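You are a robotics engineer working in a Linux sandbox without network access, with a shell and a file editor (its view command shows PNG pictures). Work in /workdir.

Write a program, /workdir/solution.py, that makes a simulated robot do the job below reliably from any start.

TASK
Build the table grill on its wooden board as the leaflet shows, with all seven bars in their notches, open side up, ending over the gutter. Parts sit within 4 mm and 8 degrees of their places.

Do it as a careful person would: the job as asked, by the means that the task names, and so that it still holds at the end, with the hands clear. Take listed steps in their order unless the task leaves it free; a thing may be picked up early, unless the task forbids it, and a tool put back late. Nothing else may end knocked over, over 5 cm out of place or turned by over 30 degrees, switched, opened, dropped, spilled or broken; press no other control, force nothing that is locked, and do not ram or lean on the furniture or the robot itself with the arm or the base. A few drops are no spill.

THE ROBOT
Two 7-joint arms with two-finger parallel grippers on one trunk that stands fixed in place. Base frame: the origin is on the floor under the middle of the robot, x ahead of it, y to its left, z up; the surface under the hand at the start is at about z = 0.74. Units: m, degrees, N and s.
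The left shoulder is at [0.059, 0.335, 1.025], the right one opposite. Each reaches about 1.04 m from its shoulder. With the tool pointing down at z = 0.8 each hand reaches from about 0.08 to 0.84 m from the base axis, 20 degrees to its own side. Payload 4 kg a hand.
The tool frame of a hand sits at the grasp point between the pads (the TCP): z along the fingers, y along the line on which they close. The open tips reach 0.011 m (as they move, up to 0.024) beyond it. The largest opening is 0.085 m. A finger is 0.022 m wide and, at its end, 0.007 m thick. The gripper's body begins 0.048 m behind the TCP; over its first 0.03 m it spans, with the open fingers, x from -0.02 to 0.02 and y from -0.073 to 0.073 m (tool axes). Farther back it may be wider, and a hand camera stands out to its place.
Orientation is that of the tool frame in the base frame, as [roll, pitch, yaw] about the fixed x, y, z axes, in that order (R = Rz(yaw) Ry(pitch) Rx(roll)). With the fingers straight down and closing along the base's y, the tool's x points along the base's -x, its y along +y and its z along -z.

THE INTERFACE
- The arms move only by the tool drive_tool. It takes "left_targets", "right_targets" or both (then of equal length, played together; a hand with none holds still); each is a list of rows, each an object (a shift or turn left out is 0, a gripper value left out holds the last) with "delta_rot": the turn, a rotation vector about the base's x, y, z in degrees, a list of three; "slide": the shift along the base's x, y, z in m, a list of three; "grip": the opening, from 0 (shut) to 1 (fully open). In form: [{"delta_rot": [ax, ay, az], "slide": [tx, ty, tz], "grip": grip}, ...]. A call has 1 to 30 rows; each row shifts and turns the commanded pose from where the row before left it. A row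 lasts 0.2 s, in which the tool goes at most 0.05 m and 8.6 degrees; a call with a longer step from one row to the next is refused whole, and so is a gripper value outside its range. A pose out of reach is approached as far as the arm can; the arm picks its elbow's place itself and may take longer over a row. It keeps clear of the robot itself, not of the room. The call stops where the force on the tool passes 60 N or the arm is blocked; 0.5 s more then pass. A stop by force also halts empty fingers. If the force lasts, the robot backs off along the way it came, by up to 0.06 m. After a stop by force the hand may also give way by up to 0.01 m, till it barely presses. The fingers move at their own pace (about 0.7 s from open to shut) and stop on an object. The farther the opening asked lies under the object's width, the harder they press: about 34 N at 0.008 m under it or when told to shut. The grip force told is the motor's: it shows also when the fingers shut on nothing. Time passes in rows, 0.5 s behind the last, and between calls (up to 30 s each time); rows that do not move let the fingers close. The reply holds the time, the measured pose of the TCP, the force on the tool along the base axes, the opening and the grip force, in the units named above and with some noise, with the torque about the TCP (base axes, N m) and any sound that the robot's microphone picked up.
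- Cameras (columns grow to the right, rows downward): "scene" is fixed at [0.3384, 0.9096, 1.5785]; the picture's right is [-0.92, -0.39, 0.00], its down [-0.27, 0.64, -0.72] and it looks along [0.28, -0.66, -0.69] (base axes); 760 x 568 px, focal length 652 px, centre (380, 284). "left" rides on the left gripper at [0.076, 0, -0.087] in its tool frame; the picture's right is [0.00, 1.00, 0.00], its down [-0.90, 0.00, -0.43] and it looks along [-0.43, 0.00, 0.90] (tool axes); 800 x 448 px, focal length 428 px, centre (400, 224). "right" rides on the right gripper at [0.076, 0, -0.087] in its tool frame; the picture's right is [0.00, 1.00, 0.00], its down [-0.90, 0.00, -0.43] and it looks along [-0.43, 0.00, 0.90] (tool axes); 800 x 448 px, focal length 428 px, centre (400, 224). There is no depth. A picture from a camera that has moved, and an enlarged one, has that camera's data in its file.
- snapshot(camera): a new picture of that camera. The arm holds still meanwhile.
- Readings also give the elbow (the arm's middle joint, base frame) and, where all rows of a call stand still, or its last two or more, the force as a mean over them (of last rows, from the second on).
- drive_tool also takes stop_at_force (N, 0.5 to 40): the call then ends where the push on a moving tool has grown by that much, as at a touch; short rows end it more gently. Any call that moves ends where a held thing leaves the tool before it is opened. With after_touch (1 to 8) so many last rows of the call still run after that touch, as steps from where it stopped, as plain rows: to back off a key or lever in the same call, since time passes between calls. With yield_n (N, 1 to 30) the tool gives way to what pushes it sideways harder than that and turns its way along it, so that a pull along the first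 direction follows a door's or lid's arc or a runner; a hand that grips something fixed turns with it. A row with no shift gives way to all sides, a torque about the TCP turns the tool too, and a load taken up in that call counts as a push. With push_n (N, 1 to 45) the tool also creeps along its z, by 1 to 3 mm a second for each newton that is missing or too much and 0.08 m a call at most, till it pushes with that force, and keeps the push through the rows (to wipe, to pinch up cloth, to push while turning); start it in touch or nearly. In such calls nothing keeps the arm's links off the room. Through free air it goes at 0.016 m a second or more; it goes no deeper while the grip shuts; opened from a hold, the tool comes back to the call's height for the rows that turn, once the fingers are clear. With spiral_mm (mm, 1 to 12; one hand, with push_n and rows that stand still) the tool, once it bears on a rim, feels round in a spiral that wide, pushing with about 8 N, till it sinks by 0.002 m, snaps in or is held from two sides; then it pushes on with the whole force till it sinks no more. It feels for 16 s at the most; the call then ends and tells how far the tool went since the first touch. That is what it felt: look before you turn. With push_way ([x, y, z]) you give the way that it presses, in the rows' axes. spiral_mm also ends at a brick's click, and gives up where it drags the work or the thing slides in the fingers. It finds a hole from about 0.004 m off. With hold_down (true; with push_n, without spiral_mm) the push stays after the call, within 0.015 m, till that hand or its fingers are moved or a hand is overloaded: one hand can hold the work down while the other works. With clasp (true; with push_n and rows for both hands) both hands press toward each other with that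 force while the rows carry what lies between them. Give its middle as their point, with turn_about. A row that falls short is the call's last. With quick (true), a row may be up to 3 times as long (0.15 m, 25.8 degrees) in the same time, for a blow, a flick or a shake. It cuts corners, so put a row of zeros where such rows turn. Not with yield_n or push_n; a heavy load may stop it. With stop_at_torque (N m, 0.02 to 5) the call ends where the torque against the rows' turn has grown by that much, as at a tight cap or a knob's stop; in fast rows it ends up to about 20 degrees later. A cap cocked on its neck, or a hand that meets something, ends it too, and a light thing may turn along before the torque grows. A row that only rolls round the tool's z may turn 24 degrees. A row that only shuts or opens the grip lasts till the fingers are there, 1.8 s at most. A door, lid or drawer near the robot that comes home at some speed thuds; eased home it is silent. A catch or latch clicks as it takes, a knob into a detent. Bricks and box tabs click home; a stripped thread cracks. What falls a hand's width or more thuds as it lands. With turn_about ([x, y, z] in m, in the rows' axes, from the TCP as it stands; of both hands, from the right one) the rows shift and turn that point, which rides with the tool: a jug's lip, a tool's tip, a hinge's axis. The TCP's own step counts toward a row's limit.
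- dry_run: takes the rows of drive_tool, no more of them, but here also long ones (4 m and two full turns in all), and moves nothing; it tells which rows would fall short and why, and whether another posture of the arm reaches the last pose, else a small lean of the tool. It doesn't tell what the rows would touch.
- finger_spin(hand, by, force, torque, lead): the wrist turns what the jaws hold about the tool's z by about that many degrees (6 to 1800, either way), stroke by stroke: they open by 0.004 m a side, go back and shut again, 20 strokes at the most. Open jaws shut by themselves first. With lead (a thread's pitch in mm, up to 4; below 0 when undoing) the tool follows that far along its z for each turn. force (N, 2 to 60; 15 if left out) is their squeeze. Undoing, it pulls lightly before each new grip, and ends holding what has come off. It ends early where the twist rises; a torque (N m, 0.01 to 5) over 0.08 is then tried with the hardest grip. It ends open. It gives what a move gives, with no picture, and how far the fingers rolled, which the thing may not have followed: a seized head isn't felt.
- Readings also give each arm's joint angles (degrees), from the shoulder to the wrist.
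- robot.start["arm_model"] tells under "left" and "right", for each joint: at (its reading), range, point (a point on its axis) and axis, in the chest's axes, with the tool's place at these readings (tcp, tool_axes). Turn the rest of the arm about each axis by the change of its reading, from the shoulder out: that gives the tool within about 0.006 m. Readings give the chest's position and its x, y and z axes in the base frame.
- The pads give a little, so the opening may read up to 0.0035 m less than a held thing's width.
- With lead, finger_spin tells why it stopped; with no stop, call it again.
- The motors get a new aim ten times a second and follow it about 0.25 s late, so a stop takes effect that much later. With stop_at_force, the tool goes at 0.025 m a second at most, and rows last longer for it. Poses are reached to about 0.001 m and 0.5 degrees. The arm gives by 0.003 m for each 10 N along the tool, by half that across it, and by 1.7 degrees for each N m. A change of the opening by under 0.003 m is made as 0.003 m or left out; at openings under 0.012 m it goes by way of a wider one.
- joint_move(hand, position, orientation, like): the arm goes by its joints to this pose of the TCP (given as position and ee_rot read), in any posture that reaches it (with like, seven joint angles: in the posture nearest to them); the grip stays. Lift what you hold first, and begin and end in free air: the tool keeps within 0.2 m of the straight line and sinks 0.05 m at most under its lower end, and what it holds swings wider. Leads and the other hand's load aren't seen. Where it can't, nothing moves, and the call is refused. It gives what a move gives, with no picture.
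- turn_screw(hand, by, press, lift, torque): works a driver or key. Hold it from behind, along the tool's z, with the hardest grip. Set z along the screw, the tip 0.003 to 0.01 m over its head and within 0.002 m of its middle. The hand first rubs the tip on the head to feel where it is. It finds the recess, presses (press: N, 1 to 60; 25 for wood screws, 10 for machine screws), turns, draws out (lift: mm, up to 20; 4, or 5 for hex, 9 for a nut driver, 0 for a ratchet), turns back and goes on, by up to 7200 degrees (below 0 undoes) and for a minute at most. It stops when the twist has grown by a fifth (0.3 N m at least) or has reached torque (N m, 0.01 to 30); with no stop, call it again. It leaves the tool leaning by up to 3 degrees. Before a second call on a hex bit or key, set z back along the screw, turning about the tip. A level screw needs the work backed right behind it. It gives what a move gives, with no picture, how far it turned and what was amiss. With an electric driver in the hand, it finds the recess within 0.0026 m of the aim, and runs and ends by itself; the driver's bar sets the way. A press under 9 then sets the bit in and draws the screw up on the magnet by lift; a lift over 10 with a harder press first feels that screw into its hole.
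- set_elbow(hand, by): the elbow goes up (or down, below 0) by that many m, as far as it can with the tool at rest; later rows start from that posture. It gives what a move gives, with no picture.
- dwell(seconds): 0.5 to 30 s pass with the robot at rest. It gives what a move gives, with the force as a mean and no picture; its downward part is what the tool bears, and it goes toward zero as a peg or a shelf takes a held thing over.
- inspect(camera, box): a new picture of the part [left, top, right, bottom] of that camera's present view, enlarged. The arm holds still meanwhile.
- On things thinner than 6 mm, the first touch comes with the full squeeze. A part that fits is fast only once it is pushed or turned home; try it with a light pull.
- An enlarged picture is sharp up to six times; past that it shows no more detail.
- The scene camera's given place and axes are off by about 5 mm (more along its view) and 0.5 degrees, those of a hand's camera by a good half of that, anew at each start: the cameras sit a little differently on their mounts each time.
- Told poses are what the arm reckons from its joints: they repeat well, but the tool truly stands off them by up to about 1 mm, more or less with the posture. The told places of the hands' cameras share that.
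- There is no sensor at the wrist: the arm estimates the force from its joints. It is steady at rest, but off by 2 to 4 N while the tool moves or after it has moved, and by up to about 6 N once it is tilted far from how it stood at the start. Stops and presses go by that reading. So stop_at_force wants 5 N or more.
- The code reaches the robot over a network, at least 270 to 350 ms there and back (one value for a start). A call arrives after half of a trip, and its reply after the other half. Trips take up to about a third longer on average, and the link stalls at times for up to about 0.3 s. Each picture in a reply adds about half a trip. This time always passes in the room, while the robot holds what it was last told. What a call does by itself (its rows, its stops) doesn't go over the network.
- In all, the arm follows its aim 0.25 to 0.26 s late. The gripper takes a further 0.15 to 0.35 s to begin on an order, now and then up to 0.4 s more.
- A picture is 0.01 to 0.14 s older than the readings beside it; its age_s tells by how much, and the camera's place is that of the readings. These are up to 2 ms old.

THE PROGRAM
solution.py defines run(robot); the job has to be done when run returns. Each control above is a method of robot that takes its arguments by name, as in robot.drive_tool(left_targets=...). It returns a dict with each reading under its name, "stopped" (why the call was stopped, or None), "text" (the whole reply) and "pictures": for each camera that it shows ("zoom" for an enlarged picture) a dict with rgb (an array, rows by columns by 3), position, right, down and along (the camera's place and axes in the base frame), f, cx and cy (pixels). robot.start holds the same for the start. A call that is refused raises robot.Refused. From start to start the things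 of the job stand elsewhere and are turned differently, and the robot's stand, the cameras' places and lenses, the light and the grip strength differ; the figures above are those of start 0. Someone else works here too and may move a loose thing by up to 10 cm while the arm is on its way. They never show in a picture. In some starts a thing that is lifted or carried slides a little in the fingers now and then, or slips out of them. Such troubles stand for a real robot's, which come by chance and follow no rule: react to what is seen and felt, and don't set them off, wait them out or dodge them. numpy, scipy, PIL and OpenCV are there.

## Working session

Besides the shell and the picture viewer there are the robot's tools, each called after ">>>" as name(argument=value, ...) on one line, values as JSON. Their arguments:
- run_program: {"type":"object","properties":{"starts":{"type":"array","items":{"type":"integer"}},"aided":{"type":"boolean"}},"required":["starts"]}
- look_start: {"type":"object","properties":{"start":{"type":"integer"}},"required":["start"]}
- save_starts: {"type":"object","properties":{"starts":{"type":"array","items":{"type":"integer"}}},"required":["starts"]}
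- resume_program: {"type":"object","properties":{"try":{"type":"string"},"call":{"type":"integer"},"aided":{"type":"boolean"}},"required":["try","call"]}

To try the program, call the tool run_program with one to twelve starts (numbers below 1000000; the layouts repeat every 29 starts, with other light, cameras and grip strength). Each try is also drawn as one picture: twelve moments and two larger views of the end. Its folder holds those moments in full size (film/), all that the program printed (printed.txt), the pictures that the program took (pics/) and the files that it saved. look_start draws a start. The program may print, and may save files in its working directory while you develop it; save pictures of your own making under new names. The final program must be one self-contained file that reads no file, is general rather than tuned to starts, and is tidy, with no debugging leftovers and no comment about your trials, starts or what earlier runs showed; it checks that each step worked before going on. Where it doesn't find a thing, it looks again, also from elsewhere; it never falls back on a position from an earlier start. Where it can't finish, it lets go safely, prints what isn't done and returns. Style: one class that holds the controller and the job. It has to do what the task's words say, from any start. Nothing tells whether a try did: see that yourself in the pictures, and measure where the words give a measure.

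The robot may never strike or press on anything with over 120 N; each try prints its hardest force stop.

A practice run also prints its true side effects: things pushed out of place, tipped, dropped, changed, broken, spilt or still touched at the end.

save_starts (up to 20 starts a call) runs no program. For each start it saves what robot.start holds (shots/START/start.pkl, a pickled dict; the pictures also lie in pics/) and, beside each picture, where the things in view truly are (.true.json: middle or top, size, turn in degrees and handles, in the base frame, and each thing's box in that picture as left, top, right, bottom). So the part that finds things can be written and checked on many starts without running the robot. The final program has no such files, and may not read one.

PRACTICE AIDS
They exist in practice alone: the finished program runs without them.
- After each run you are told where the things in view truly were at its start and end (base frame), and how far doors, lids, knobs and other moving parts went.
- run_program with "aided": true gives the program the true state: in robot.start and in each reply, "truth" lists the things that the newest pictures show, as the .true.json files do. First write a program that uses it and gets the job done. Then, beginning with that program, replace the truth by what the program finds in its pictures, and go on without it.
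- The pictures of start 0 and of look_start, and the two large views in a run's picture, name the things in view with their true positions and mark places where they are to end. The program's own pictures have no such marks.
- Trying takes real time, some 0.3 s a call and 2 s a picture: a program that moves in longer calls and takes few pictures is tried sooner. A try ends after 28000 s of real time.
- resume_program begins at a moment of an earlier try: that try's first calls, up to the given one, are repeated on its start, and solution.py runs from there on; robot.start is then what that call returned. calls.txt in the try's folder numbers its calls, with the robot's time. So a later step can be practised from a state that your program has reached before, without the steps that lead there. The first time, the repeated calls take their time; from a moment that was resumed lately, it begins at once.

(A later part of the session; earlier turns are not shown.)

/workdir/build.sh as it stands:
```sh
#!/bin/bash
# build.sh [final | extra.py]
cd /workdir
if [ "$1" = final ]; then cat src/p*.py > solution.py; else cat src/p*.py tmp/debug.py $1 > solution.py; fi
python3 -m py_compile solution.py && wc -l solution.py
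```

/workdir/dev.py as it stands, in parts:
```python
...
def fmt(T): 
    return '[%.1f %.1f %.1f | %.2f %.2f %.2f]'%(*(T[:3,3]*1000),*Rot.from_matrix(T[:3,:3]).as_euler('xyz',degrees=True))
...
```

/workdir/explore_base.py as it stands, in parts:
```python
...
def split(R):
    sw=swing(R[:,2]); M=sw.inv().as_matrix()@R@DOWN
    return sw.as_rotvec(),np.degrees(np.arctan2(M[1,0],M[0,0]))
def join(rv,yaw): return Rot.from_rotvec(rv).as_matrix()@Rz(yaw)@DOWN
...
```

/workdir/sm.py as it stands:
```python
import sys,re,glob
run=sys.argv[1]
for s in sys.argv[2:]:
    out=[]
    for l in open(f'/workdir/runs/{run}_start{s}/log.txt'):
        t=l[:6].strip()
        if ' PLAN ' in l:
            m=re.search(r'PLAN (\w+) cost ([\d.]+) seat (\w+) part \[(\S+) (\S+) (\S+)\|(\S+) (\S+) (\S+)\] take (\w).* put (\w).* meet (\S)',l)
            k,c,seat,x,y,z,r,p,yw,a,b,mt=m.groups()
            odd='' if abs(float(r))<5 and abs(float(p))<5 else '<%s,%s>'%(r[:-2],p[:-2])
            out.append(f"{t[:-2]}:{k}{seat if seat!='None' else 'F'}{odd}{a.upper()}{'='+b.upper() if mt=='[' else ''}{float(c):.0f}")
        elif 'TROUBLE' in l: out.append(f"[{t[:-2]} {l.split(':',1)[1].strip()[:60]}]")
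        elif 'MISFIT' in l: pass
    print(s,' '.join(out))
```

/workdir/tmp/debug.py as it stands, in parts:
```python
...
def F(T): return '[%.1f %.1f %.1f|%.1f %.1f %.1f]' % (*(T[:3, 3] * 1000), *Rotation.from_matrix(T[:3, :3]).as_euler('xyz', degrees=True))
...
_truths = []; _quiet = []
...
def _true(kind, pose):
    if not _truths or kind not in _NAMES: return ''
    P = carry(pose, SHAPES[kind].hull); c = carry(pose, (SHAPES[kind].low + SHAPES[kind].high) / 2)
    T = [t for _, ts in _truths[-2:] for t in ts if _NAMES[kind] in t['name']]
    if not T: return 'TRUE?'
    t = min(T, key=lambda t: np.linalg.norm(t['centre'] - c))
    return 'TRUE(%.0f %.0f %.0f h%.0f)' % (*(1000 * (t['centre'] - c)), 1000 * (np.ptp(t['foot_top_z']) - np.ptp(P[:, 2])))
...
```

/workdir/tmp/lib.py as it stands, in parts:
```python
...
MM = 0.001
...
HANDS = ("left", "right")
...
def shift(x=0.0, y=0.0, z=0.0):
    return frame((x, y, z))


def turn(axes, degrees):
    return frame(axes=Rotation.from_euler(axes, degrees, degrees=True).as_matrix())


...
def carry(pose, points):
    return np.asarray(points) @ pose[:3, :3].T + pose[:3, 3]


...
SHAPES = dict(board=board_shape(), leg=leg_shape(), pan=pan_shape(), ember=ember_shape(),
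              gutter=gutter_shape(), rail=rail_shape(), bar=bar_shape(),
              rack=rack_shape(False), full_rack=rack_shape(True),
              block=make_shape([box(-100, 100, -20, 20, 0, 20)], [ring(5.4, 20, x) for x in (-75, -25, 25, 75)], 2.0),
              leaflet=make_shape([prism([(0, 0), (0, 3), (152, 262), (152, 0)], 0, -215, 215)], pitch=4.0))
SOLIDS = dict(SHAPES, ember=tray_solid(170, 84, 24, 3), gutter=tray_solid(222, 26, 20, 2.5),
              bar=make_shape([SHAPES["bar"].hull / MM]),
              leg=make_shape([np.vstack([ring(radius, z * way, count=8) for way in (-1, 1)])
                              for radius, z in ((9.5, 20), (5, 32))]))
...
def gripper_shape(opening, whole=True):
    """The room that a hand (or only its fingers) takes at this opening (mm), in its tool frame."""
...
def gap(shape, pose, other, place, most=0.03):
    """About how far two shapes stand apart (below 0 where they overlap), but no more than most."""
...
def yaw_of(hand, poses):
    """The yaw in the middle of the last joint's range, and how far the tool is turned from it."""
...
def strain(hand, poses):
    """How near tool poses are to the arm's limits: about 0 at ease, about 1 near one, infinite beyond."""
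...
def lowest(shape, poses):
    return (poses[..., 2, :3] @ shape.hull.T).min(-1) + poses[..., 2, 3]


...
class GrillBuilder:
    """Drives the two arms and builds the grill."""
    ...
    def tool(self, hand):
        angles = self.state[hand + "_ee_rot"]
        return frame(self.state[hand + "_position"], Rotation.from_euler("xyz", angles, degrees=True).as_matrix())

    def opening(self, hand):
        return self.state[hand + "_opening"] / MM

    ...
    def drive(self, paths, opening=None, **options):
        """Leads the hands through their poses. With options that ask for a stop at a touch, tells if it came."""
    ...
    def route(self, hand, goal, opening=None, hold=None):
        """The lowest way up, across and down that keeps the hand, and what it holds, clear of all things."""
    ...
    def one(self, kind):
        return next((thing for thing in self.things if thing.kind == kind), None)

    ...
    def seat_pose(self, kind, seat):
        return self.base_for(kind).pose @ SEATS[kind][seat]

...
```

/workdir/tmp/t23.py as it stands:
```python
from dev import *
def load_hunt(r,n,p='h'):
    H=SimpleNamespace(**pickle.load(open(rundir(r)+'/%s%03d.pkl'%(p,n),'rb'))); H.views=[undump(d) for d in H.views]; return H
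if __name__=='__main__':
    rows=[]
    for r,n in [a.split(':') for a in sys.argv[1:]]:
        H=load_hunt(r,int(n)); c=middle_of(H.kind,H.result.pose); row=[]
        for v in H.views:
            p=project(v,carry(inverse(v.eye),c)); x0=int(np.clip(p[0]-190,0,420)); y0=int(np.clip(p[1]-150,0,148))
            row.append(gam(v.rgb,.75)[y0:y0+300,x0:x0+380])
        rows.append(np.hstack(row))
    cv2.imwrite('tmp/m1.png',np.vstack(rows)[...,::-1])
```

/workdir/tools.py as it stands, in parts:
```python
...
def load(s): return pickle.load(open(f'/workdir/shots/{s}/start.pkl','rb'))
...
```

```bash
cd /workdir && python3 sm.py 018 30 33 37 39 41 43 | cut -c1-900; grep -h "HUNT#\|DRIFT\|UNWIND\|RIVAL" runs/018_start3[37]/log.txt runs/018_start41/log.txt | cut -c1-170 | head -70
```

```text
30 21:leg1L0 83:leg3R0 131:leg0L0 179:leg2R0 224:pan0L0 286:ember0L1 338:gutter0L4 386:rail0R3 436:rail1R0 481:bar0L0 534:bar1L3 584:bar2R3 637:bar3R3 684:bar4R2 734:bar5R2 784:bar6R3
33 20:leg1L0 78:leg3R0 122:leg0L0 [146 stopped in row 5 (left hand): the held thing left the tool; ] 188:leg0L0 235:leg2R0 279:gutterFR6 319:pan0L1 366:ember0L1 412:gutter0R2 532:rail0R3 573:rail1R1 616:bar0L2 668:bar1L3 [689 the fingers are empty] 727:bar1L2 791:bar2R3 840:bar3R3 [865 the fingers are empty] 900:bar3R3 964:bar4R2 1015:bar5R4 [1062 no bar can be found and reached] [1121 no bar can be found and reached] [1189 no bar can be found and reached] [1253 no bar can be found and reached] [1320 no bar can be found and reached] [1385 no bar can be found and reached] [1448 no bar can be found and reached] 1517:bar6<-179,0>R=L17
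37 21:leg3R0 78:leg1L0 122:leg2R0 163:leg0L0 214:gutterFR5 267:pan0L1 318:ember0L1 362:gutter0L3 410:rail0R3 465:rail1R3 517:bar0R1 563:bar1R3 609:bar2R3 [633 the fingers are empty] 674:bar2R2 740:bar3R2 788:bar4R2 836:bar5R2 [859 the fingers are empty] 897:bar5R2 [962 no bar can be found and reached] [1012 no bar can be found and reached] [1074 no bar can be found and reached] [1140 no bar can be found and reached] [1202 no bar can be found and reached] [1263 no bar can be found and reached] [1327 no bar can be found and reached] [1388 no bar can be found and reached]
39 21:leg1L0 82:leg3R0 128:leg0L0 [152 the leg is not between the fingers] 195:leg0L0 254:leg2L0 291:pan0L0 349:ember0L1 396:gutter0L3 [426 stopped in row 28 (left hand): the force on the tool passed ] [457 the grill's pan is not to be seen] [573 a part is missing] 642:gutter0L5 [693 the grill is not where it was] [734 the grill's pan is not to be seen] [770 the grill's pan is not to be seen] 890:gutter0<-11,0>L2 [961 the grill is not where it was] 1053:gutter0L2 [1147 the grill is not where it was]
41 22:leg1L0 82:leg3L0 121:leg0L0 157:leg2L0 196:pan0L0 251:ember0L1 298:gutter0R5 414:rail0R4 460:rail1R3 505:bar0L2 568:bar1L2 [590 the fingers are empty] 631:bar1L2 711:bar2L3 778:bar3R3 851:bar4R3 914:bar5R2 [981 no bar can be found and reached] [1053 no bar can be found and reached] [1120 no bar can be found and reached] 1193:bar6R6
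43 20:leg1L0 72:leg3R0 119:leg0L0 162:leg2L0 208:pan0L0 281:ember0L1 330:gutter0R6 [362 the fingers are empty] 400:gutter0R5 461:rail0R2 550:rail1R0 589:bar0L1 640:bar1R3 692:bar2R2 739:bar3R2 786:bar4R2 835:bar5R3 877:bar6R2
 188.7     HUNT#12 leg ev 150 q 0.63 w 0.60 [542.8 201.6 771.6|-0.1 0.0 -0.0] TRUE(0 0 0 h-0) around [543.62 201.64 741.66] cpu 3.0
 634.3   RIVAL 0.76 0.62 0.56 0.60 0.50 0.58 0.40 0.61
 677.3   RIVAL 0.71 0.52 0.47 0.54 0.58 0.56 0.53 0.48
 727.5     HUNT#67 bar ev 885 q 0.61 w 0.54 [544.1 -141.3 739.3|-1.3 0.4 3.8] TRUE(-0 0 1 h-1) around [ 582.54 -174.28  742.26] cpu 11.2
 804.0   RIVAL 0.73 0.62 0.47 0.61 0.47 0.59 0.42 0.60
 848.7   RIVAL 0.76 0.64 0.44 0.58 0.45 0.60 0.43 0.62
 900.9     HUNT#79 bar ev 1428 q 0.73 w 0.68 [570.6 -305.7 755.3|-179.6 0.1 7.7] TRUE(-3 33 1 h-0) around [ 567.94 -273.38  740.  ] cpu 10.5
 923.4   RIVAL 0.77 0.65 0.54 0.63 0.53 0.60 0.58 0.60
 977.1   RIVAL 0.71 0.61 0.49 0.61 0.47 0.63 0.50 0.67
1026.3   RIVAL 0.82 0.53 0.51 0.51 0.51 0.50 0.47 0.55
1121.0     HUNT#95 bar ev 1626 q 0.76 w 0.72 [570.7 -305.9 756.2|-178.9 0.3 7.7] TRUE(-3 33 -0 h-1) around [ 570.55 -305.6   740.  ] cpu 10.7
1189.0     HUNT#96 bar ev 1776 q 0.76 w 0.65 [570.7 -305.8 755.0|-179.6 0.3 7.6] TRUE(-3 33 1 h-1) around [ 570.63 -305.73  740.  ] cpu 10.5
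1253.2     HUNT#97 bar ev 1480 q 0.74 w 0.68 [570.7 -305.6 755.8|-179.6 0.3 7.7] TRUE(-3 33 0 h-1) around [ 570.61 -305.72  740.  ] cpu 9.4
1320.9     HUNT#98 bar ev 1639 q 0.75 w 0.68 [570.6 -305.8 755.4|-178.8 0.1 7.7] TRUE(-3 33 1 h-1) around [ 570.67 -305.57  740.  ] cpu 9.9
1385.7     HUNT#99 bar ev 1717 q 0.75 w 0.69 [570.7 -305.7 755.5|179.8 0.4 7.6] TRUE(-3 33 0 h-1) around [ 570.58 -305.68  740.  ] cpu 9.9
1448.9     HUNT#100 bar ev 1517 q 0.75 w 0.70 [570.5 -305.7 755.4|-179.4 0.5 7.6] TRUE(-2 33 1 h-1) around [ 570.66 -305.69  740.  ] cpu 10.2
1517.6     HUNT#101 bar ev 1612 q 0.76 w 0.71 [570.5 -305.8 755.5|-179.3 0.2 7.7] TRUE(-2 33 0 h-1) around [ 570.47 -305.64  740.  ] cpu 10.9
 674.5     HUNT#58 bar ev 853 q 0.68 w 0.64 [640.5 -94.0 860.7|0.4 0.0 178.3] TRUE(-0 -0 -1 h-0) around [655.34 -42.7  814.41] cpu 18.7
 749.1   RIVAL 0.78 0.66 0.49 0.66 0.54 0.68 0.53 0.64
 797.5   RIVAL 0.79 0.66 0.52 0.67 0.48 0.66 0.54 0.66
 845.4   RIVAL 0.79 0.67 0.54 0.63 0.51 0.66 0.56 0.66
 897.9     HUNT#75 bar ev 1561 q 0.77 w 0.72 [555.7 -456.0 743.5|-56.9 -0.1 168.8] TRUE(-0 -0 0 h3) around [ 556.66 -448.66  740.  ] cpu 10.0
 925.8   RIVAL 0.81 0.52 0.38 0.46 0.40 0.48 0.45 0.55
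1012.4     HUNT#81 bar ev 1627 q 0.79 w 0.74 [555.6 -456.0 744.2|-57.9 -0.0 168.8] TRUE(-0 -0 -0 h3) around [ 554.42 -462.57  740.  ] cpu 9.3
1074.9     HUNT#82 bar ev 1570 q 0.76 w 0.71 [555.3 -456.0 743.5|-57.2 0.2 168.9] TRUE(-0 -0 0 h2) around [ 554.29 -462.67  740.  ] cpu 10.1
1140.2     HUNT#83 bar ev 1701 q 0.82 w 0.80 [555.6 -456.0 743.6|-56.7 -0.0 168.9] TRUE(-0 -0 0 h3) around [ 554.02 -462.63  740.  ] cpu 10.1
1202.8     HUNT#84 bar ev 1561 q 0.78 w 0.72 [555.5 -455.7 743.6|-57.7 -0.2 168.8] TRUE(-0 -1 0 h3) around [ 554.33 -462.57  740.  ] cpu 9.8
1243.7     DRIFT left [-0.3 -1.3 2.5|-0.1 0.1 0.0] 0.077
1263.6     HUNT#85 bar ev 1646 q 0.79 w 0.72 [555.7 -456.0 743.9|-57.7 0.0 168.9] TRUE(-0 -0 -0 h3) around [ 554.19 -462.29  740.  ] cpu 8.9
1327.7     HUNT#86 bar ev 1647 q 0.81 w 0.76 [555.7 -456.1 743.8|-57.1 -0.1 168.8] TRUE(-0 -0 -0 h3) around [ 554.41 -462.6   740.  ] cpu 9.1
1388.9     HUNT#87 bar ev 1661 q 0.79 w 0.75 [555.7 -455.8 743.7|-57.9 -0.3 168.8] TRUE(-0 -1 0 h2) around [ 554.42 -462.7   740.  ] cpu 8.6
 631.8     HUNT#64 bar ev 1267 q 0.64 w 0.39 [589.7 -25.8 758.8|161.1 -1.2 -0.6] TRUE(1 0 -3 h-6) around [531.3  -67.93 742.51] cpu 12.0
 673.1   RIVAL 0.65 0.64 0.51 0.56 0.50 0.60 0.47 0.62
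 740.5   RIVAL 0.68 0.44 0.42 0.44 0.32 0.47 0.26 0.56
 812.1   RIVAL 0.74 0.49 0.36 0.46 0.36 0.46 0.36 0.52
 875.8   RIVAL 0.75 0.62 0.49 0.63 0.50 0.67 0.49 0.65
 944.0   RIVAL 0.62 0.44 0.35 0.48 0.40 0.44 0.42 0.53
1053.8     HUNT#90 bar ev 1223 q 0.68 w 0.43 [590.6 -33.4 757.5|-118.3 -0.2 -0.1] TRUE(0 -2 -6 h-3) around [589.86 -28.4  749.59] cpu 11.7
1120.7     HUNT#91 bar ev 1285 q 0.67 w 0.39 [590.4 -31.1 755.0|161.7 0.4 179.9] TRUE(1 1 1 h-4) around [590.65 -26.39 751.36] cpu 11.3
1193.7     HUNT#92 bar ev 978 q 0.65 w 0.61 [591.3 -28.5 740.5|-0.2 -0.2 -0.1] TRUE(-0 0 -1 h-1) around [590.46 -28.6  748.93] cpu 12.3
```

```bash
cd /workdir && ./lg 018 39 395 432 330; grep -h "DRIFT\|UNWIND" runs/018_start*/log.txt | cut -c1-100 | head; ./lg 018 39 150 154 200; ./lg 018 39 128 152 200 | head -20
```

```text
 396.3 drive l [575.9 150.5 903.3|-179.5 -0.1 -90.4] n6 err (0.1 0 0|0 0 0) w 9.9 F [ 1.6 1.2 -0.6] 
 396.3 fit#32 ember free q 0.72 w 0.63 base 0.69 (0.2 0.1 -0.1|0.1 0.2 -0.1) TRUE(-0 0 0 h-1)
 396.3 MISFIT ember True [0.2 0.1 -0.1|0.1 0.2 -0.1]
 396.3 PLAN gutter cost 3.2 seat 0 part [778.2 131 740|0 0 102.3] take left [787.4 143.9 773.5|180 30 102.3] 2.5 10.5 put left [510 140.9 864.5|-180 30 -90.3] 9.5 meet False held [7.5 -11.8 34.3|180 -30 180] cpu 0.6
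 396.3 PICK
 396.3 PARK
 403.8 drive l [749.8 119.6 948.8|179.9 -25.5 20.1] n19 err (1 -0.7 0|-0.1 -0.1 0.1) w 84.9 F [0.4 1.1 0.3] q [ 33 49 21 56 1 57 -42] 
 409.2 drive l [786.7 143.8 842.9|180 30.2 102] n18 err (-0.7 -0.1 -0.6|-0.2 0 -0.3) w 44.9 F [0.7 1.3 1.5] q [ 5 68 10 36 -40 73 -93] 
 409.2 fit#33 gutter q 0.69 w 0.61 (0.1 0.5 0|0 0 -0.3) [778.2 131.5 740|0 0 102] TRUE(-0 -1 0 h0)
 411.7 drive l [786.7 143.8 842.6|180 30.2 102] w 10.8 F [0.7 1.4 1.4] 
 413.9 drive l [787.8 144.2 813.3|-179.9 29.7 102.1] n6 err (0.3 -0.2 -0.2|0.3 0.1 0) w 10.8 F [2.1 0. 2.3] 10 
 416.6 drive l [787.4 144 773.1|180 30.2 102] n8 err (-0.1 -0.4 -0.4|-0.2 0 0) w 10.8 F [0.7 2.2 2.7] 10 
 418 drive l [787.4 144.2 773.2|180 30.2 102] w 2.8 F [0.9 2.7 3.4] 
 419.9 drive l [787.2 144.7 803.7|-180 30 102] n4 err (-0.2 0.5 0.5|0.2 0 0) w 2.8 F [1.1 0.5 0.1] 
 419.9 PLACE
 426.2 TROUBLE in drive : stopped in row 28 (left hand): the force on the tool passed its limit at 60 N (the readings are from after the stop); the commanded pose is now the measured one
 426.2 BACK_OFF
 426.2 SET_DOWN
1243.7     DRIFT left [-0.3 -1.3 2.5|-0.1 0.1 0.0] 0.077
 150.5 drive l [433.8 289.7 790.5|-179.8 9.9 30] w 18.9 F [-0.4 0.3 1.7] 
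 152.4 drive l [433.2 289.9 820.5|-179.8 9.9 30] n4 err (-0.6 0.2 0|0 0 0) w 9.9 F [-0.5 1.5 -3.5] 
 152.4 TROUBLE in check_hold : the leg is not between the fingers
 152.4 BACK_OFF
 152.4 SET_DOWN
 153.6 drive l [434.1 290.4 820.3|179.7 10 29.9] n1 err (0.2 0.2 0.1|-0.3 -0.1 -0.1) w 9.9 F [-0.2 0.8 -1.2] 
 128.9 drive r [673.6 43.7 859.1|179.2 -9.6 44.8] n6 err (0.2 0.2 -0.5|-0.1 0.1 0) w 30.8 F [-1.1 -0.5 -0.2] 
 128.9 fit#10 leg free q 0.52 w 0.45 base 0.78 (0.6 0.6 -0.3|0.3 0.2 0) TRUE(1 0 0 h-0)
 128.9 MISFIT leg True [0.6 0.6 -0.3|0.3 0.2 0]
 128.9 PLAN leg cost 0.1 seat 0 part [432.4 289.5 772|0 0 0.1] take left [434 290.4 790.2|180 10 30.1] 19 39 put left [556.3 253.9 802.2|180 10 -60.1] 31 meet False held [1.4 0 18.3|180 -10 180] cpu 0
 128.9 PICK
 128.9 PARK
 135.7 drive r [528.7 -271.9 1161|-164.3 27 -82.9] n21 err (-1.2 0.1 0.7|-0.2 0.1 -0.2) w 85.1 F [-0.4 -1. -0.4] q [ 10 14 31 79 -38 87 -66] 
 138.8 drive l [436.4 269.3 901.9|-171.9 -16.4 37.7] n10 err (0.4 0.2 -1|0.2 -0.2 0) w 84.9 F [ 1.4 1.4 -1.4] q [ 24 20 0 115 25 47 -80] 
 141.5 drive l [434.4 290.2 861.2|179.6 10.2 29.8] n5 err (0.4 -0.2 1|-0.4 0 -0.2) w 44.9 F [-0.4 0. 0. ] 
 141.5 fit#11 leg q 0.67 w 0.64 (0 -0.1 0|0 0 0) [432.4 289.3 772|0 0 0.1] TRUE(-0 -0 0 h0)
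 143.7 drive l [434.1 290.1 861.2|179.7 10.2 29.8] w 38.9 F [-0.6 0. -0.1] 
 146.2 drive l [433.8 290.8 829.6|-179.8 10.2 30.4] n7 err (-0.1 0.6 -0.6|0.1 0.3 0.3) w 38.9 F [0.4 0.3 1.2] 10 
 148.9 drive l [433.7 289.7 790.2|-179.8 9.9 30] n8 err (-0.2 -0.5 0|0.2 0 -0.1) w 38.9 F [-0.6 0.4 1.4] 10 
 150.5 drive l [433.8 289.7 790.5|-179.8 9.9 30] w 18.9 F [-0.4 0.3 1.7] 
```

View /workdir/runs/018_start39/film.png

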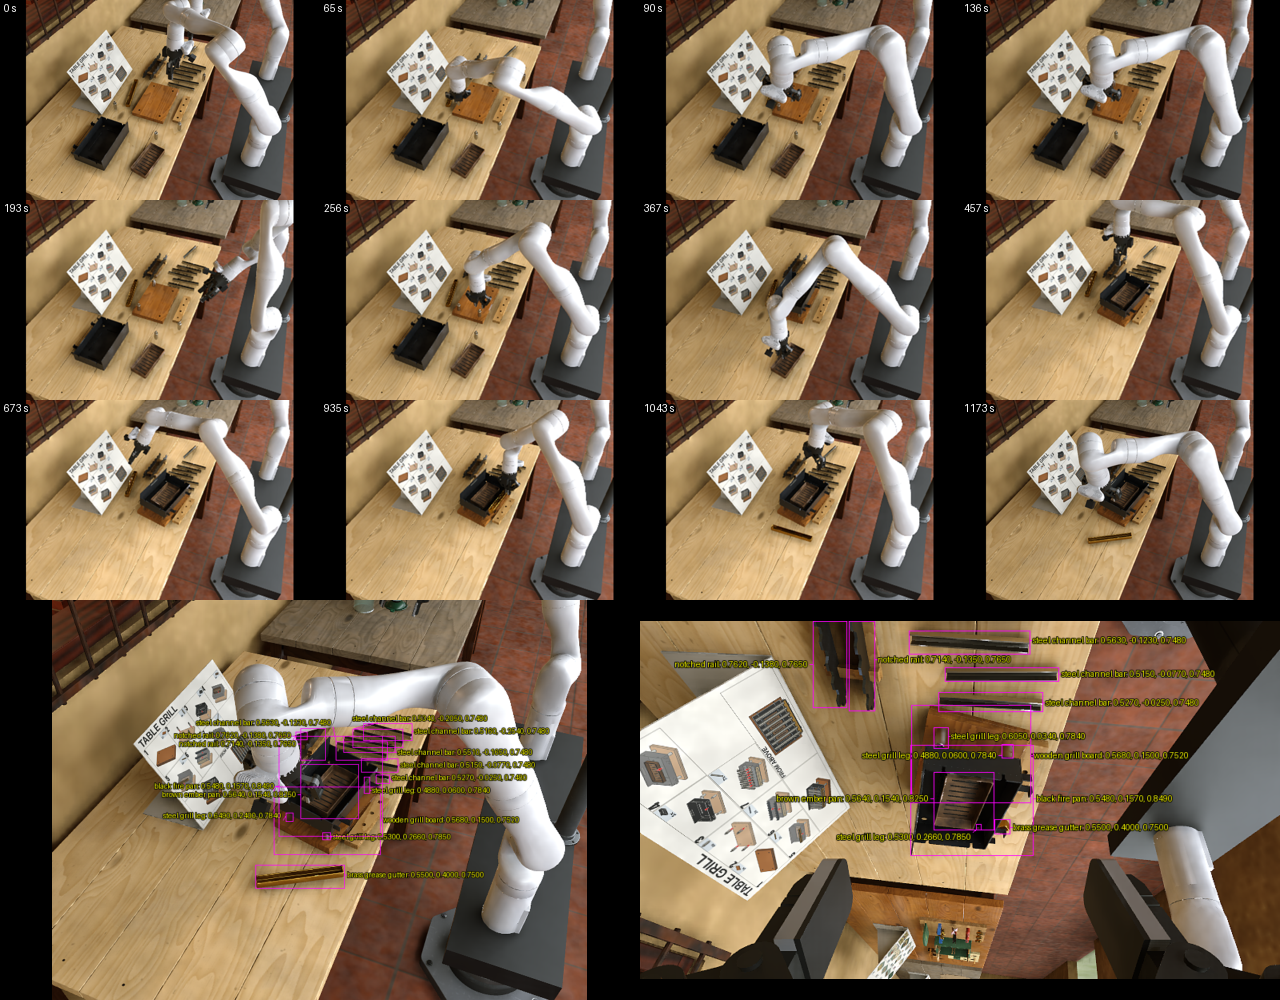

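```bash
cd /workdir && ./lg 018 39 426 458 260 | head -16; grep -n " 42[0-9]\.\| 419\." runs/018_start39/calls.txt | cut -c1-300 | head; ls runs/018_start39 | grep -v "^[fg]0" | tr '\n' ' '
```

```text
 426.2 TROUBLE in drive : stopped in row 28 (left hand): the force on the tool passed its limit at 60 N (the readings are from after the stop); the commanded pose is now the measured one
 426.2 BACK_OFF
 426.2 SET_DOWN
 432.2 drive l [788 144.9 804.1|179.8 29.6 101.8] n24 err (0.5 0.5 0.6|0.4 -0.1 -0.1) w 3.2 F [0.2 1.6 0.1] q [ 5 70 9 37 -40 70 -91] 
 435.3 drive l [789.1 144.3 781.7|179.9 30.3 101.8] n12 err (1.6 -0.1 11.2|-0.3 -0.1 -0.2) w 2.8 F [0.4 1.7 2.5] 7 STOP stopped in row 1 q [ 5 72 8 37 -41 68 -90] 
 436.7 drive l [788.6 144.8 781.7|179.9 30.3 101.8] w 10.8 F [0.6 1.4 2.1] 
 438.9 drive l [788.1 144.6 842.2|179.9 30.3 101.8] n6 err (-0.5 -0.2 0.5|0 0 0) w 10.8 F [1.6 0.2 1.6] 
 441.2 drive l [788.1 144.6 901.8|179.9 30.3 101.9] n6 err (0 0 -0.4|0 0 0.1) w 10.8 F [2. 0.9 3.1] 
 441.2 SURVEY
 445.7 drive l [589.8 419.9 1054.8|-179.8 -0.2 -0.1] n17 err (-0.2 -0.1 -0.2|0.2 -0.2 -0.1) w 85.1 F [-1. 1.1 1.6] q [-8 32 3 61 -2 86 11] 
 445.7 drive r [590.4 -139.1 1054.9|180 0.1 -0.1] n14 err (0.4 0.9 -0.1|0 0.1 -0.1) w 85.1 F [-1.2 -0.4 1.7] q [ 23 36 7 54 -4 90 -17] 
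 449.3 drive l [719.9 420.2 1054.8|179.7 -32 0.2] n5 err (-0.1 0.2 -0.2|-0.3 0 0) w 85.1 F [ 1.7 0.9 -1.5] 
 449.3 drive r [720.1 -120.8 1055.1|179.9 -32.1 0.1] n5 err (0.1 -0.8 0.1|-0.1 -0.1 0) w 85.1 F [-2.5 0.3 1.3] 
 453.8 drive l [719.7 139.8 1054.7|179.9 -32 0.2] n9 err (-0.3 -0.2 -0.3|-0.1 0 0.1) w 85.1 F [1.5 1.3 1.3] q [ 26 32 9 70 7 48 -23] 
 453.8 drive r [720.2 -419.4 1055.3|180 -32.2 0.1] n9 err (0.2 0.6 0.3|0 -0.2 0.1) w 85.1 F [-3.4 1. 0.3] q [-10 28 1 76 -9 44 15] 
 457.2 drive l [590.3 140.4 1054.7|-179.8 -0.2 0] n5 err (0.3 0.4 -0.3|0.2 -0.2 0) w 85.1 F [ 0.4 -0.5 1.2] 
207:207 419.9 s drive_tool
208:208 426.2 s drive_tool
calls.txt film film.png h012.pkl h034.pkl h035.pkl h036.pkl h039.pkl h040.pkl h049.pkl h050.pkl log.txt pics printed.txt s01.pkl s02.pkl s03.pkl s04.pkl s05.pkl solution.py world.pkl 
```

```bash
cd /workdir && cat > tmp/t32.py <<'E'
from dev import *
def P(x,y,z,r,p,w): return shift(x*MM,y*MM,z*MM)@turn('xyz',(r,p,w))
S=pickle.load(open('runs/018_start39/s02.pkl','rb'))
b=GrillBuilder(SimpleNamespace(start={})); b.things=S['things']
pan=b.one('pan'); pan.pose=b.seat_pose('pan',0); b.one('ember').pose=b.seat_pose('ember',0)
b.state={'left_position':[.7872,.1447,.8037],'left_ee_rot':[-180,30,102],'left_opening':.0028,'left_joint angles':[5,70,9,37,-40,70,-91]}
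hold=SimpleNamespace(hand='left',part=b.one('gutter'),held=P(7.5,-11.8,34.3,180,-30,180))
R=b.route('left',P(507,140.9,914.5,-180,30,-90.3),None,hold)
for k,T in enumerate(R): print(k+1,fmt(T),'%.0f %.0f low %.0f'%(1000*gap(SOLIDS['gutter'],T@hold.held,SOLIDS['pan'],pan.pose,.1),1000*gap(gripper_shape(3),T,SOLIDS['pan'],pan.pose,.1),1000*lowest(SOLIDS['gutter'],T@hold.held)),'%.1f %.0f'%(strain('left',T),yaw_of('left',T)[1]))
E
./py tmp/t32.py; ./lg 018 39 426 433 260 | head -5; grep -n "^ *42[0-9]\.[0-9] " runs/018_start39/log.txt | head -3 | cut -c1-400
```

```text
1 [787.2 144.7 826.2 | -180.00 30.00 102.00] 39 18 low 793 0.8 125
2 [787.2 144.7 848.7 | -180.00 30.00 102.00] 39 20 low 815 0.9 125
3 [787.2 144.7 871.2 | -180.00 30.00 102.00] 39 29 low 838 1.0 125
4 [787.2 144.7 893.7 | -180.00 30.00 102.00] 40 39 low 860 1.1 125
5 [787.2 144.7 916.2 | -180.00 30.00 102.00] 40 41 low 883 1.3 125
6 [787.2 144.7 938.7 | -180.00 30.00 102.00] 40 57 low 905 1.5 125
7 [782.6 145.0 961.2 | -180.00 30.00 102.00] 44 68 low 928 1.6 125
8 [775.6 145.4 983.7 | -180.00 30.00 102.00] 67 66 low 950 inf 125
9 [772.3 144.9 983.7 | 176.26 27.72 94.44] 61 69 low 944 1.5 119
10 [767.9 144.4 983.7 | 173.19 25.06 87.22] 54 73 low 938 1.3 114
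11 [758.2 144.3 983.7 | 170.79 22.12 80.30] 41 66 low 931 1.0 108
12 [748.6 144.2 983.7 | 169.06 19.02 73.64] 35 61 low 925 0.7 102
13 [738.9 144.0 983.7 | 167.95 15.84 67.16] 31 59 low 918 0.5 97
14 [729.2 143.9 983.7 | 167.43 12.68 60.81] 29 58 low 912 0.3 91
15 [719.6 143.8 983.7 | 167.46 9.62 54.52] 26 58 low 907 0.2 86
16 [709.9 143.7 983.7 | 167.99 6.74 48.24] 28 59 low 902 0.1 80
17 [700.2 143.5 983.7 | 168.97 4.12 41.92] 32 61 low 897 0.0 74
18 [690.6 143.4 983.7 | 170.37 1.81 35.54] 36 64 low 894 0.0 69
19 [680.9 143.3 983.7 | 172.12 -0.12 29.07] 40 66 low 891 0.0 64
20 [671.3 143.1 983.7 | 174.15 -1.61 22.51] 44 70 low 889 0.0 58
21 [661.6 143.0 983.7 | 176.40 -2.63 15.88] 36 73 low 889 0.0 53
22 [651.9 142.9 983.7 | 178.79 -3.15 9.20] 35 75 low 889 0.0 47
23 [642.3 142.7 983.7 | -178.79 -3.15 2.50] 35 75 low 889 0.0 42
24 [632.6 142.6 983.7 | -176.40 -2.63 -4.18] 26 74 low 890 0.0 37
25 [622.9 142.5 983.7 | -174.15 -1.61 -10.81] 29 71 low 892 0.0 31
26 [613.3 142.3 983.7 | -172.12 -0.12 -17.37] 35 74 low 894 0.0 26
27 [603.6 142.2 983.7 | -170.37 1.81 -23.84] 39 77 low 898 0.0 21
28 [594.0 142.1 983.7 | -168.97 4.12 -30.22] 45 79 low 902 0.0 15
29 [584.3 141.9 983.7 | -167.99 6.74 -36.54] 50 80 low 907 0.0 10
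30 [574.6 141.8 983.7 | -167.46 9.62 -42.82] 57 80 low 912 0.1 5
31 [565.0 141.7 983.7 | -167.43 12.68 -49.11] 64 79 low 917 0.1 -1
32 [555.3 141.6 983.7 | -167.95 15.84 -55.46] 69 73 low 923 0.1 -6
33 [545.6 141.4 983.7 | -169.06 19.02 -61.94] 75 75 low 929 0.1 -11
34 [536.0 141.3 983.7 | -170.79 22.12 -68.60] 81 77 low 935 0.1 -16
35 [526.3 141.2 983.7 | -173.19 25.06 -75.52] 86 77 low 940 0.2 -22
36 [516.7 141.0 983.7 | -176.26 27.72 -82.74] 92 78 low 946 0.2 -27
37 [507.0 140.9 983.7 | -180.00 30.00 -90.30] 96 77 low 950 0.2 -32
38 [507.0 140.9 960.6 | -180.00 30.00 -90.30] 73 59 low 927 0.2 -32
39 [507.0 140.9 937.6 | -180.00 30.00 -90.30] 50 43 low 904 0.2 -32
40 [507.0 140.9 914.5 | -180.00 30.00 -90.30] 27 25 low 881 0.2 -32
 426.2 TROUBLE in drive : stopped in row 28 (left hand): the force on the tool passed its limit at 60 N (the readings are from after the stop); the commanded pose is now the measured one
 426.2 BACK_OFF
 426.2 SET_DOWN
 432.2 drive l [788 144.9 804.1|179.8 29.6 101.8] n24 err (0.5 0.5 0.6|0.4 -0.1 -0.1) w 3.2 F [0.2 1.6 0.1] q [ 5 70 9 37 -40 70 -91] 
271: 426.2     TROUBLE in drive : stopped in row 28 (left hand): the force on the tool passed its limit at 60 N (the readings are from after the stop); the commanded pose is now the measured one
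272: 426.2  BACK_OFF
273: 426.2   SET_DOWN
```

```bash
cd /workdir && cat > tmp/x39.py <<'E'
def P(x,y,z,r,p,w): return shift(x*MM,y*MM,z*MM)@turn('xyz',(r,p,w))
def TEST(b):
    S=pickle.load(open('/workdir/runs/018_start39/s02.pkl','rb')); b.things=S['things']; b.mounts=S['mounts']
    pan=b.one('pan'); pan.pose=b.seat_pose('pan',0); b.one('ember').pose=b.seat_pose('ember',0)
    hold=SimpleNamespace(hand='left',part=b.one('gutter'),held=P(7.5,-11.8,34.3,180,-30,180))
    R=b.route('left',P(507,140.9,914.5,-180,30,-90.3),None,hold)
    def show(k):
        for h in HANDS:
            r=b.robot.snapshot(camera=h); cv2.imwrite('x%02d%s.jpg'%(k,h[0]),r['pictures'][h]['rgb'][...,::-1])
        T=b.tool('left')@hold.held; z=carry(T,SHAPES['gutter'].hull)[:,2]
        print(k,F(b.tool('left')),'%.1f'%b.opening('left'),_true('gutter',T),'z',z.min().round(3),[t['foot_top_z'] for _,ts in _truths[-2:] for t in ts if 'gutter' in t['name']][:1],np.round(b.state['left_joint angles']))
    show(0); a=0
    for k in (14,17,19,21,23,25):
        if b.drive({'left':R[a:k]},stop_at_force=12) if k>19 else b.drive({'left':R[a:k]}): print('stop'); show(k); break
        show(k); a=k
E
./build.sh tmp/x39.py
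```

```text
1925 solution.py
```

>>> resume_program(try="018_start39", call=207, aided=true)

```text
start 39: the program ran to its end; ended at 438 s after 18 calls; force stops 0; side effects: asado gutter is still touched; asado leg1 does not stay where it was left; asado pan does not stay where it was left; asado gutter does not stay where it was left; asado box does not stay where it was left; picture: runs/019_start39/film.png
truly, at the start (base frame, m): wooden grill board middle [0.615, 0.15, 0.752], turned -90.0 degrees; steel grill leg middle [0.521, 0.388, 0.772], turned -119.0 degrees; steel grill leg middle [0.807, 0.281, 0.772], turned 131.0 degrees; steel grill leg middle [0.416, -0.132, 0.772], turned -179.0 degrees; steel grill leg middle [0.432, 0.289, 0.772], turned -150.0 degrees; black fire pan middle [0.769, 0.516, 0.78], turned 89.0 degrees; brown ember pan middle [0.508, 0.521, 0.752], turned 79.0 degrees; brass grease gutter middle [0.778, 0.131, 0.75], turned 102.0 degrees; notched rail middle [0.714, -0.135, 0.765], turned -93.0 degrees; notched rail middle [0.762, -0.138, 0.765], turned -93.0 degrees; steel channel bar middle [0.527, -0.025, 0.748], turned -89.0 degrees; steel channel bar middle [0.515, -0.077, 0.748], turned -85.0 degrees; steel channel bar middle [0.563, -0.123, 0.748], turned -90.0 degrees; steel channel bar middle [0.551, -0.165, 0.748], turned -87.0 degrees; steel channel bar middle [0.534, -0.205, 0.748], turned -91.0 degrees; steel channel bar middle [0.516, -0.254, 0.748], turned -93.0 degrees
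truly, at the end (base frame, m): wooden grill board middle [0.614, 0.15, 0.752], turned -90.0 degrees; steel grill leg middle [0.547, 0.047, 0.785], turned -90.0 degrees; steel grill leg middle [0.675, 0.254, 0.784], turned 41.0 degrees; steel grill leg middle [0.673, 0.044, 0.784], turned 104.0 degrees; steel grill leg middle [0.551, 0.257, 0.785], turned -135.0 degrees; black fire pan middle [0.569, 0.153, 0.861], turned -92.0 degrees; brown ember pan middle [0.592, 0.152, 0.844], turned -92.0 degrees; brass grease gutter middle [0.589, 0.101, 0.917], turned 23.0 degrees; notched rail middle [0.714, -0.135, 0.765], turned -93.0 degrees; notched rail middle [0.762, -0.138, 0.765], turned -93.0 degrees; steel channel bar middle [0.527, -0.025, 0.748], turned -89.0 degrees; steel channel bar middle [0.515, -0.077, 0.748], turned -85.0 degrees; steel channel bar middle [0.563, -0.123, 0.748], turned -90.0 degrees; steel channel bar middle [0.551, -0.165, 0.748], turned -87.0 degrees; steel channel bar middle [0.534, -0.205, 0.748], turned -91.0 degrees; steel channel bar middle [0.516, -0.254, 0.748], turned -93.0 degrees
0 [787.3 144.8 803.9|180.0 30.0 102.0] 2.8 TRUE(40 -76 -0 h0) z 0.77 [[0.77, 0.79]] [  5.  70.   9.  38. -40.  69. -91.]
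14 [729.9 144.1 982.9|167.3 12.8 60.7] 2.8 TRUE(-9 -83 -21 h12) z 0.913 [[0.885, 0.982]] [ 12.  53.  14.  38. -28.  84. -65.]
17 [700.2 143.7 983.7|169.1 4.3 42.0] 2.8 TRUE(-33 -72 -34 h11) z 0.899 [[0.859, 0.985]] [ 16.  49.  13.  44. -20.  82. -48.]
19 [680.5 142.6 984.7|172.1 -0.2 29.2] 2.8 TRUE(-47 -60 -41 h10) z 0.893 [[0.847, 0.986]] [ 19.  46.  12.  49. -15.  81. -38.]
21 [665.4 143.3 989.2|175.3 -3.1 16.6] 6.4 TRUE(-52 -57 -42 h11) z 0.894 [[0.846, 0.995]] [ 20.  44.  11.  52. -10.  80. -28.]
23 [644.5 140.9 986.9|-179.9 -3.9 4.0] 9.7 TRUE(-58 -52 -44 h17) z 0.892 [[0.84, 0.996]] [ 23.  42.  10.  55.  -6.  79. -19.]
Traceback (most recent call last):
  File "solution.py", line 1193, in drive
    self.state = self.robot.drive_tool(**{hand + "_targets": own[first:first + 30] for hand, own in rows.items()},
                 ~~~~~~~~~~~~~~~~~~~~~^^^^^^^^^^^^^^^^^^^^^^^^^^^^^^^^^^^^^^^^^^^^^^^^^^^^^^^^^^^^^^^^^^^^^^^^^^^^
Refused: row 1 steps farther than a row can; nothing moved
end 436.0 seated 2
```

```bash
cd /workdir && cat > tmp/qs.py <<'E'
import re,glob,sys,collections,numpy as np
D=collections.defaultdict(list)
for f in sorted(sum((glob.glob(f'runs/{r}_start*/log.txt') for r in sys.argv[1:]),[])):
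    for l in open(f):
        m=re.search(r'fit#(\d+) (\w+) (held |free |)q ([\d.]+) w ([\d.]+)',l)
        if m: D[m[2],m[3]].append((float(m[5]),float(m[4]),f[5:8]+':'+f.split('start')[1][:-8]+'#'+m[1]))
for k in sorted(D):
    v=sorted(D[k]); print(k,len(v),'med w %.2f q %.2f'%(np.median([a[0] for a in v]),np.median([a[1] for a in v])),' '.join('%.2f/%.2f %s'%a for a in v[:5]))
E
./py tmp/qs.py 016 018; ./lg 018 41 566 592 200 | tail -8; ./py tmp/t23.py 018_start41:64 018_start41:90 018_start41:92
```

```text
('bar', '') 97 med w 0.68 q 0.71 0.36/0.40 016:36#75 0.49/0.54 016:38#56 0.49/0.68 018:33#102 0.51/0.65 016:40#89 0.53/0.56 018:30#46
('bar', 'free ') 109 med w 0.51 q 0.72 0.20/0.71 018:41#84 0.23/0.67 016:36#73 0.23/0.72 016:34#71 0.24/0.62 016:34#56 0.28/0.63 016:35#56
('bar', 'held ') 315 med w 0.62 q 0.71 0.12/0.66 016:34#70 0.17/0.69 018:43#86 0.24/0.58 016:34#55 0.24/0.65 016:34#65 0.25/0.46 016:34#59
('ember', '') 13 med w 0.53 q 0.66 0.40/0.57 018:30#26 0.41/0.58 016:29#29 0.44/0.60 018:33#29 0.44/0.61 018:39#28 0.46/0.61 016:34#27
('ember', 'free ') 13 med w 0.67 q 0.75 0.53/0.61 016:34#31 0.56/0.66 018:30#30 0.57/0.67 018:43#36 0.60/0.70 016:36#33 0.62/0.72 016:29#33
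('ember', 'held ') 42 med w 0.72 q 0.80 0.44/0.64 016:36#27 0.48/0.65 016:36#28 0.51/0.65 016:29#30 0.55/0.73 016:29#31 0.60/0.67 016:36#29
('gutter', '') 26 med w 0.72 q 0.76 0.52/0.62 016:35#21 0.54/0.68 018:30#31 0.59/0.64 018:39#41 0.61/0.69 018:39#33 0.61/0.72 016:35#32
('gutter', 'free ') 12 med w 0.67 q 0.73 0.52/0.65 016:40#75 0.55/0.60 016:32#56 0.62/0.70 018:37#36 0.64/0.71 018:30#35 0.65/0.73 016:29#38
('gutter', 'held ') 130 med w 0.67 q 0.75 0.25/0.68 018:33#46 0.34/0.65 018:39#46 0.45/0.77 018:39#45 0.46/0.71 018:39#54 0.47/0.62 016:40#54
('leg', '') 55 med w 0.65 q 0.68 0.43/0.48 018:30#11 0.48/0.58 018:33#18 0.49/0.57 018:41#16 0.51/0.54 016:40#1 0.51/0.56 016:32#1
('leg', 'free ') 52 med w 0.56 q 0.61 0.39/0.51 016:38#20 0.44/0.53 016:40#15 0.44/0.53 018:33#22 0.45/0.52 018:39#10 0.46/0.52 018:33#10
('leg', 'held ') 162 med w 0.59 q 0.67 0.27/0.44 016:34#14 0.31/0.49 018:41#9 0.35/0.48 016:35#19 0.36/0.50 016:40#9 0.37/0.47 018:30#9
('pan', '') 13 med w 0.69 q 0.71 0.48/0.55 018:30#21 0.62/0.64 016:34#22 0.64/0.67 018:39#23 0.65/0.66 018:37#22 0.65/0.68 016:36#21
('pan', 'free ') 13 med w 0.58 q 0.68 0.53/0.64 016:34#26 0.54/0.61 018:30#25 0.56/0.66 016:32#27 0.58/0.63 018:39#27 0.58/0.66 016:36#25
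('pan', 'held ') 42 med w 0.62 q 0.68 0.43/0.54 016:34#23 0.43/0.54 018:43#27 0.43/0.55 018:43#25 0.44/0.54 018:43#26 0.45/0.48 016:34#25
('rail', '') 24 med w 0.44 q 0.68 0.29/0.68 018:33#56 0.31/0.61 018:30#41 0.34/0.57 016:40#84 0.34/0.64 016:36#44 0.35/0.66 016:36#39
('rail', 'free ') 24 med w 0.42 q 0.61 0.18/0.54 018:41#57 0.20/0.52 016:40#88 0.21/0.51 016:34#46 0.22/0.52 018:37#46 0.24/0.55 018:33#60
('rail', 'held ') 84 med w 0.33 q 0.58 0.12/0.28 018:43#45 0.13/0.27 018:37#38 0.13/0.30 016:40#80 0.13/0.35 018:43#54 0.14/0.52 016:36#45
 578.1 fit#63 bar q 0.62 w 0.56 (-0.4 -0.8 0|0 0 0.6) [531.7 -67.5 740|0 0 1.4] TRUE(0 1 0 h0)
 580.6 drive l [544 -65.8 844.4|179.9 -0.4 0.8] w 36 F [1.5 0.8 0.1] 
 583.1 drive l [544.4 -67.2 814.2|-179.9 0.1 1.3] n7 err (0.7 0.1 0.2|0.1 0.1 -0.1) w 36 F [1.3 2.1 1.6] 10 
 586 drive l [543.1 -67.5 773.7|-179.9 0.1 1.3] n9 err (-0.6 -0.2 -0.3|0.1 0.1 -0.1) w 36 F [ 1.1 2.1 -0.4] 10 q [ 48 59 20 64 -20 61 -29] 
 587.2 drive l [544.5 -67.7 773.9|-179.9 0 1.3] n1 err (0.8 -0.2 0.2|0 -0.1 0) w 36 F [ 1. 1.8 -0.4] 
 588.7 drive l [543.2 -67.6 774|-179.9 0 1.3] n1 err (-0.5 0.1 0.1|0 0 0) w 36 F [ 1. 1.8 -1.4] 
 590.4 TROUBLE in drive : the fingers are empty
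 590.4 BACK_OFF
```

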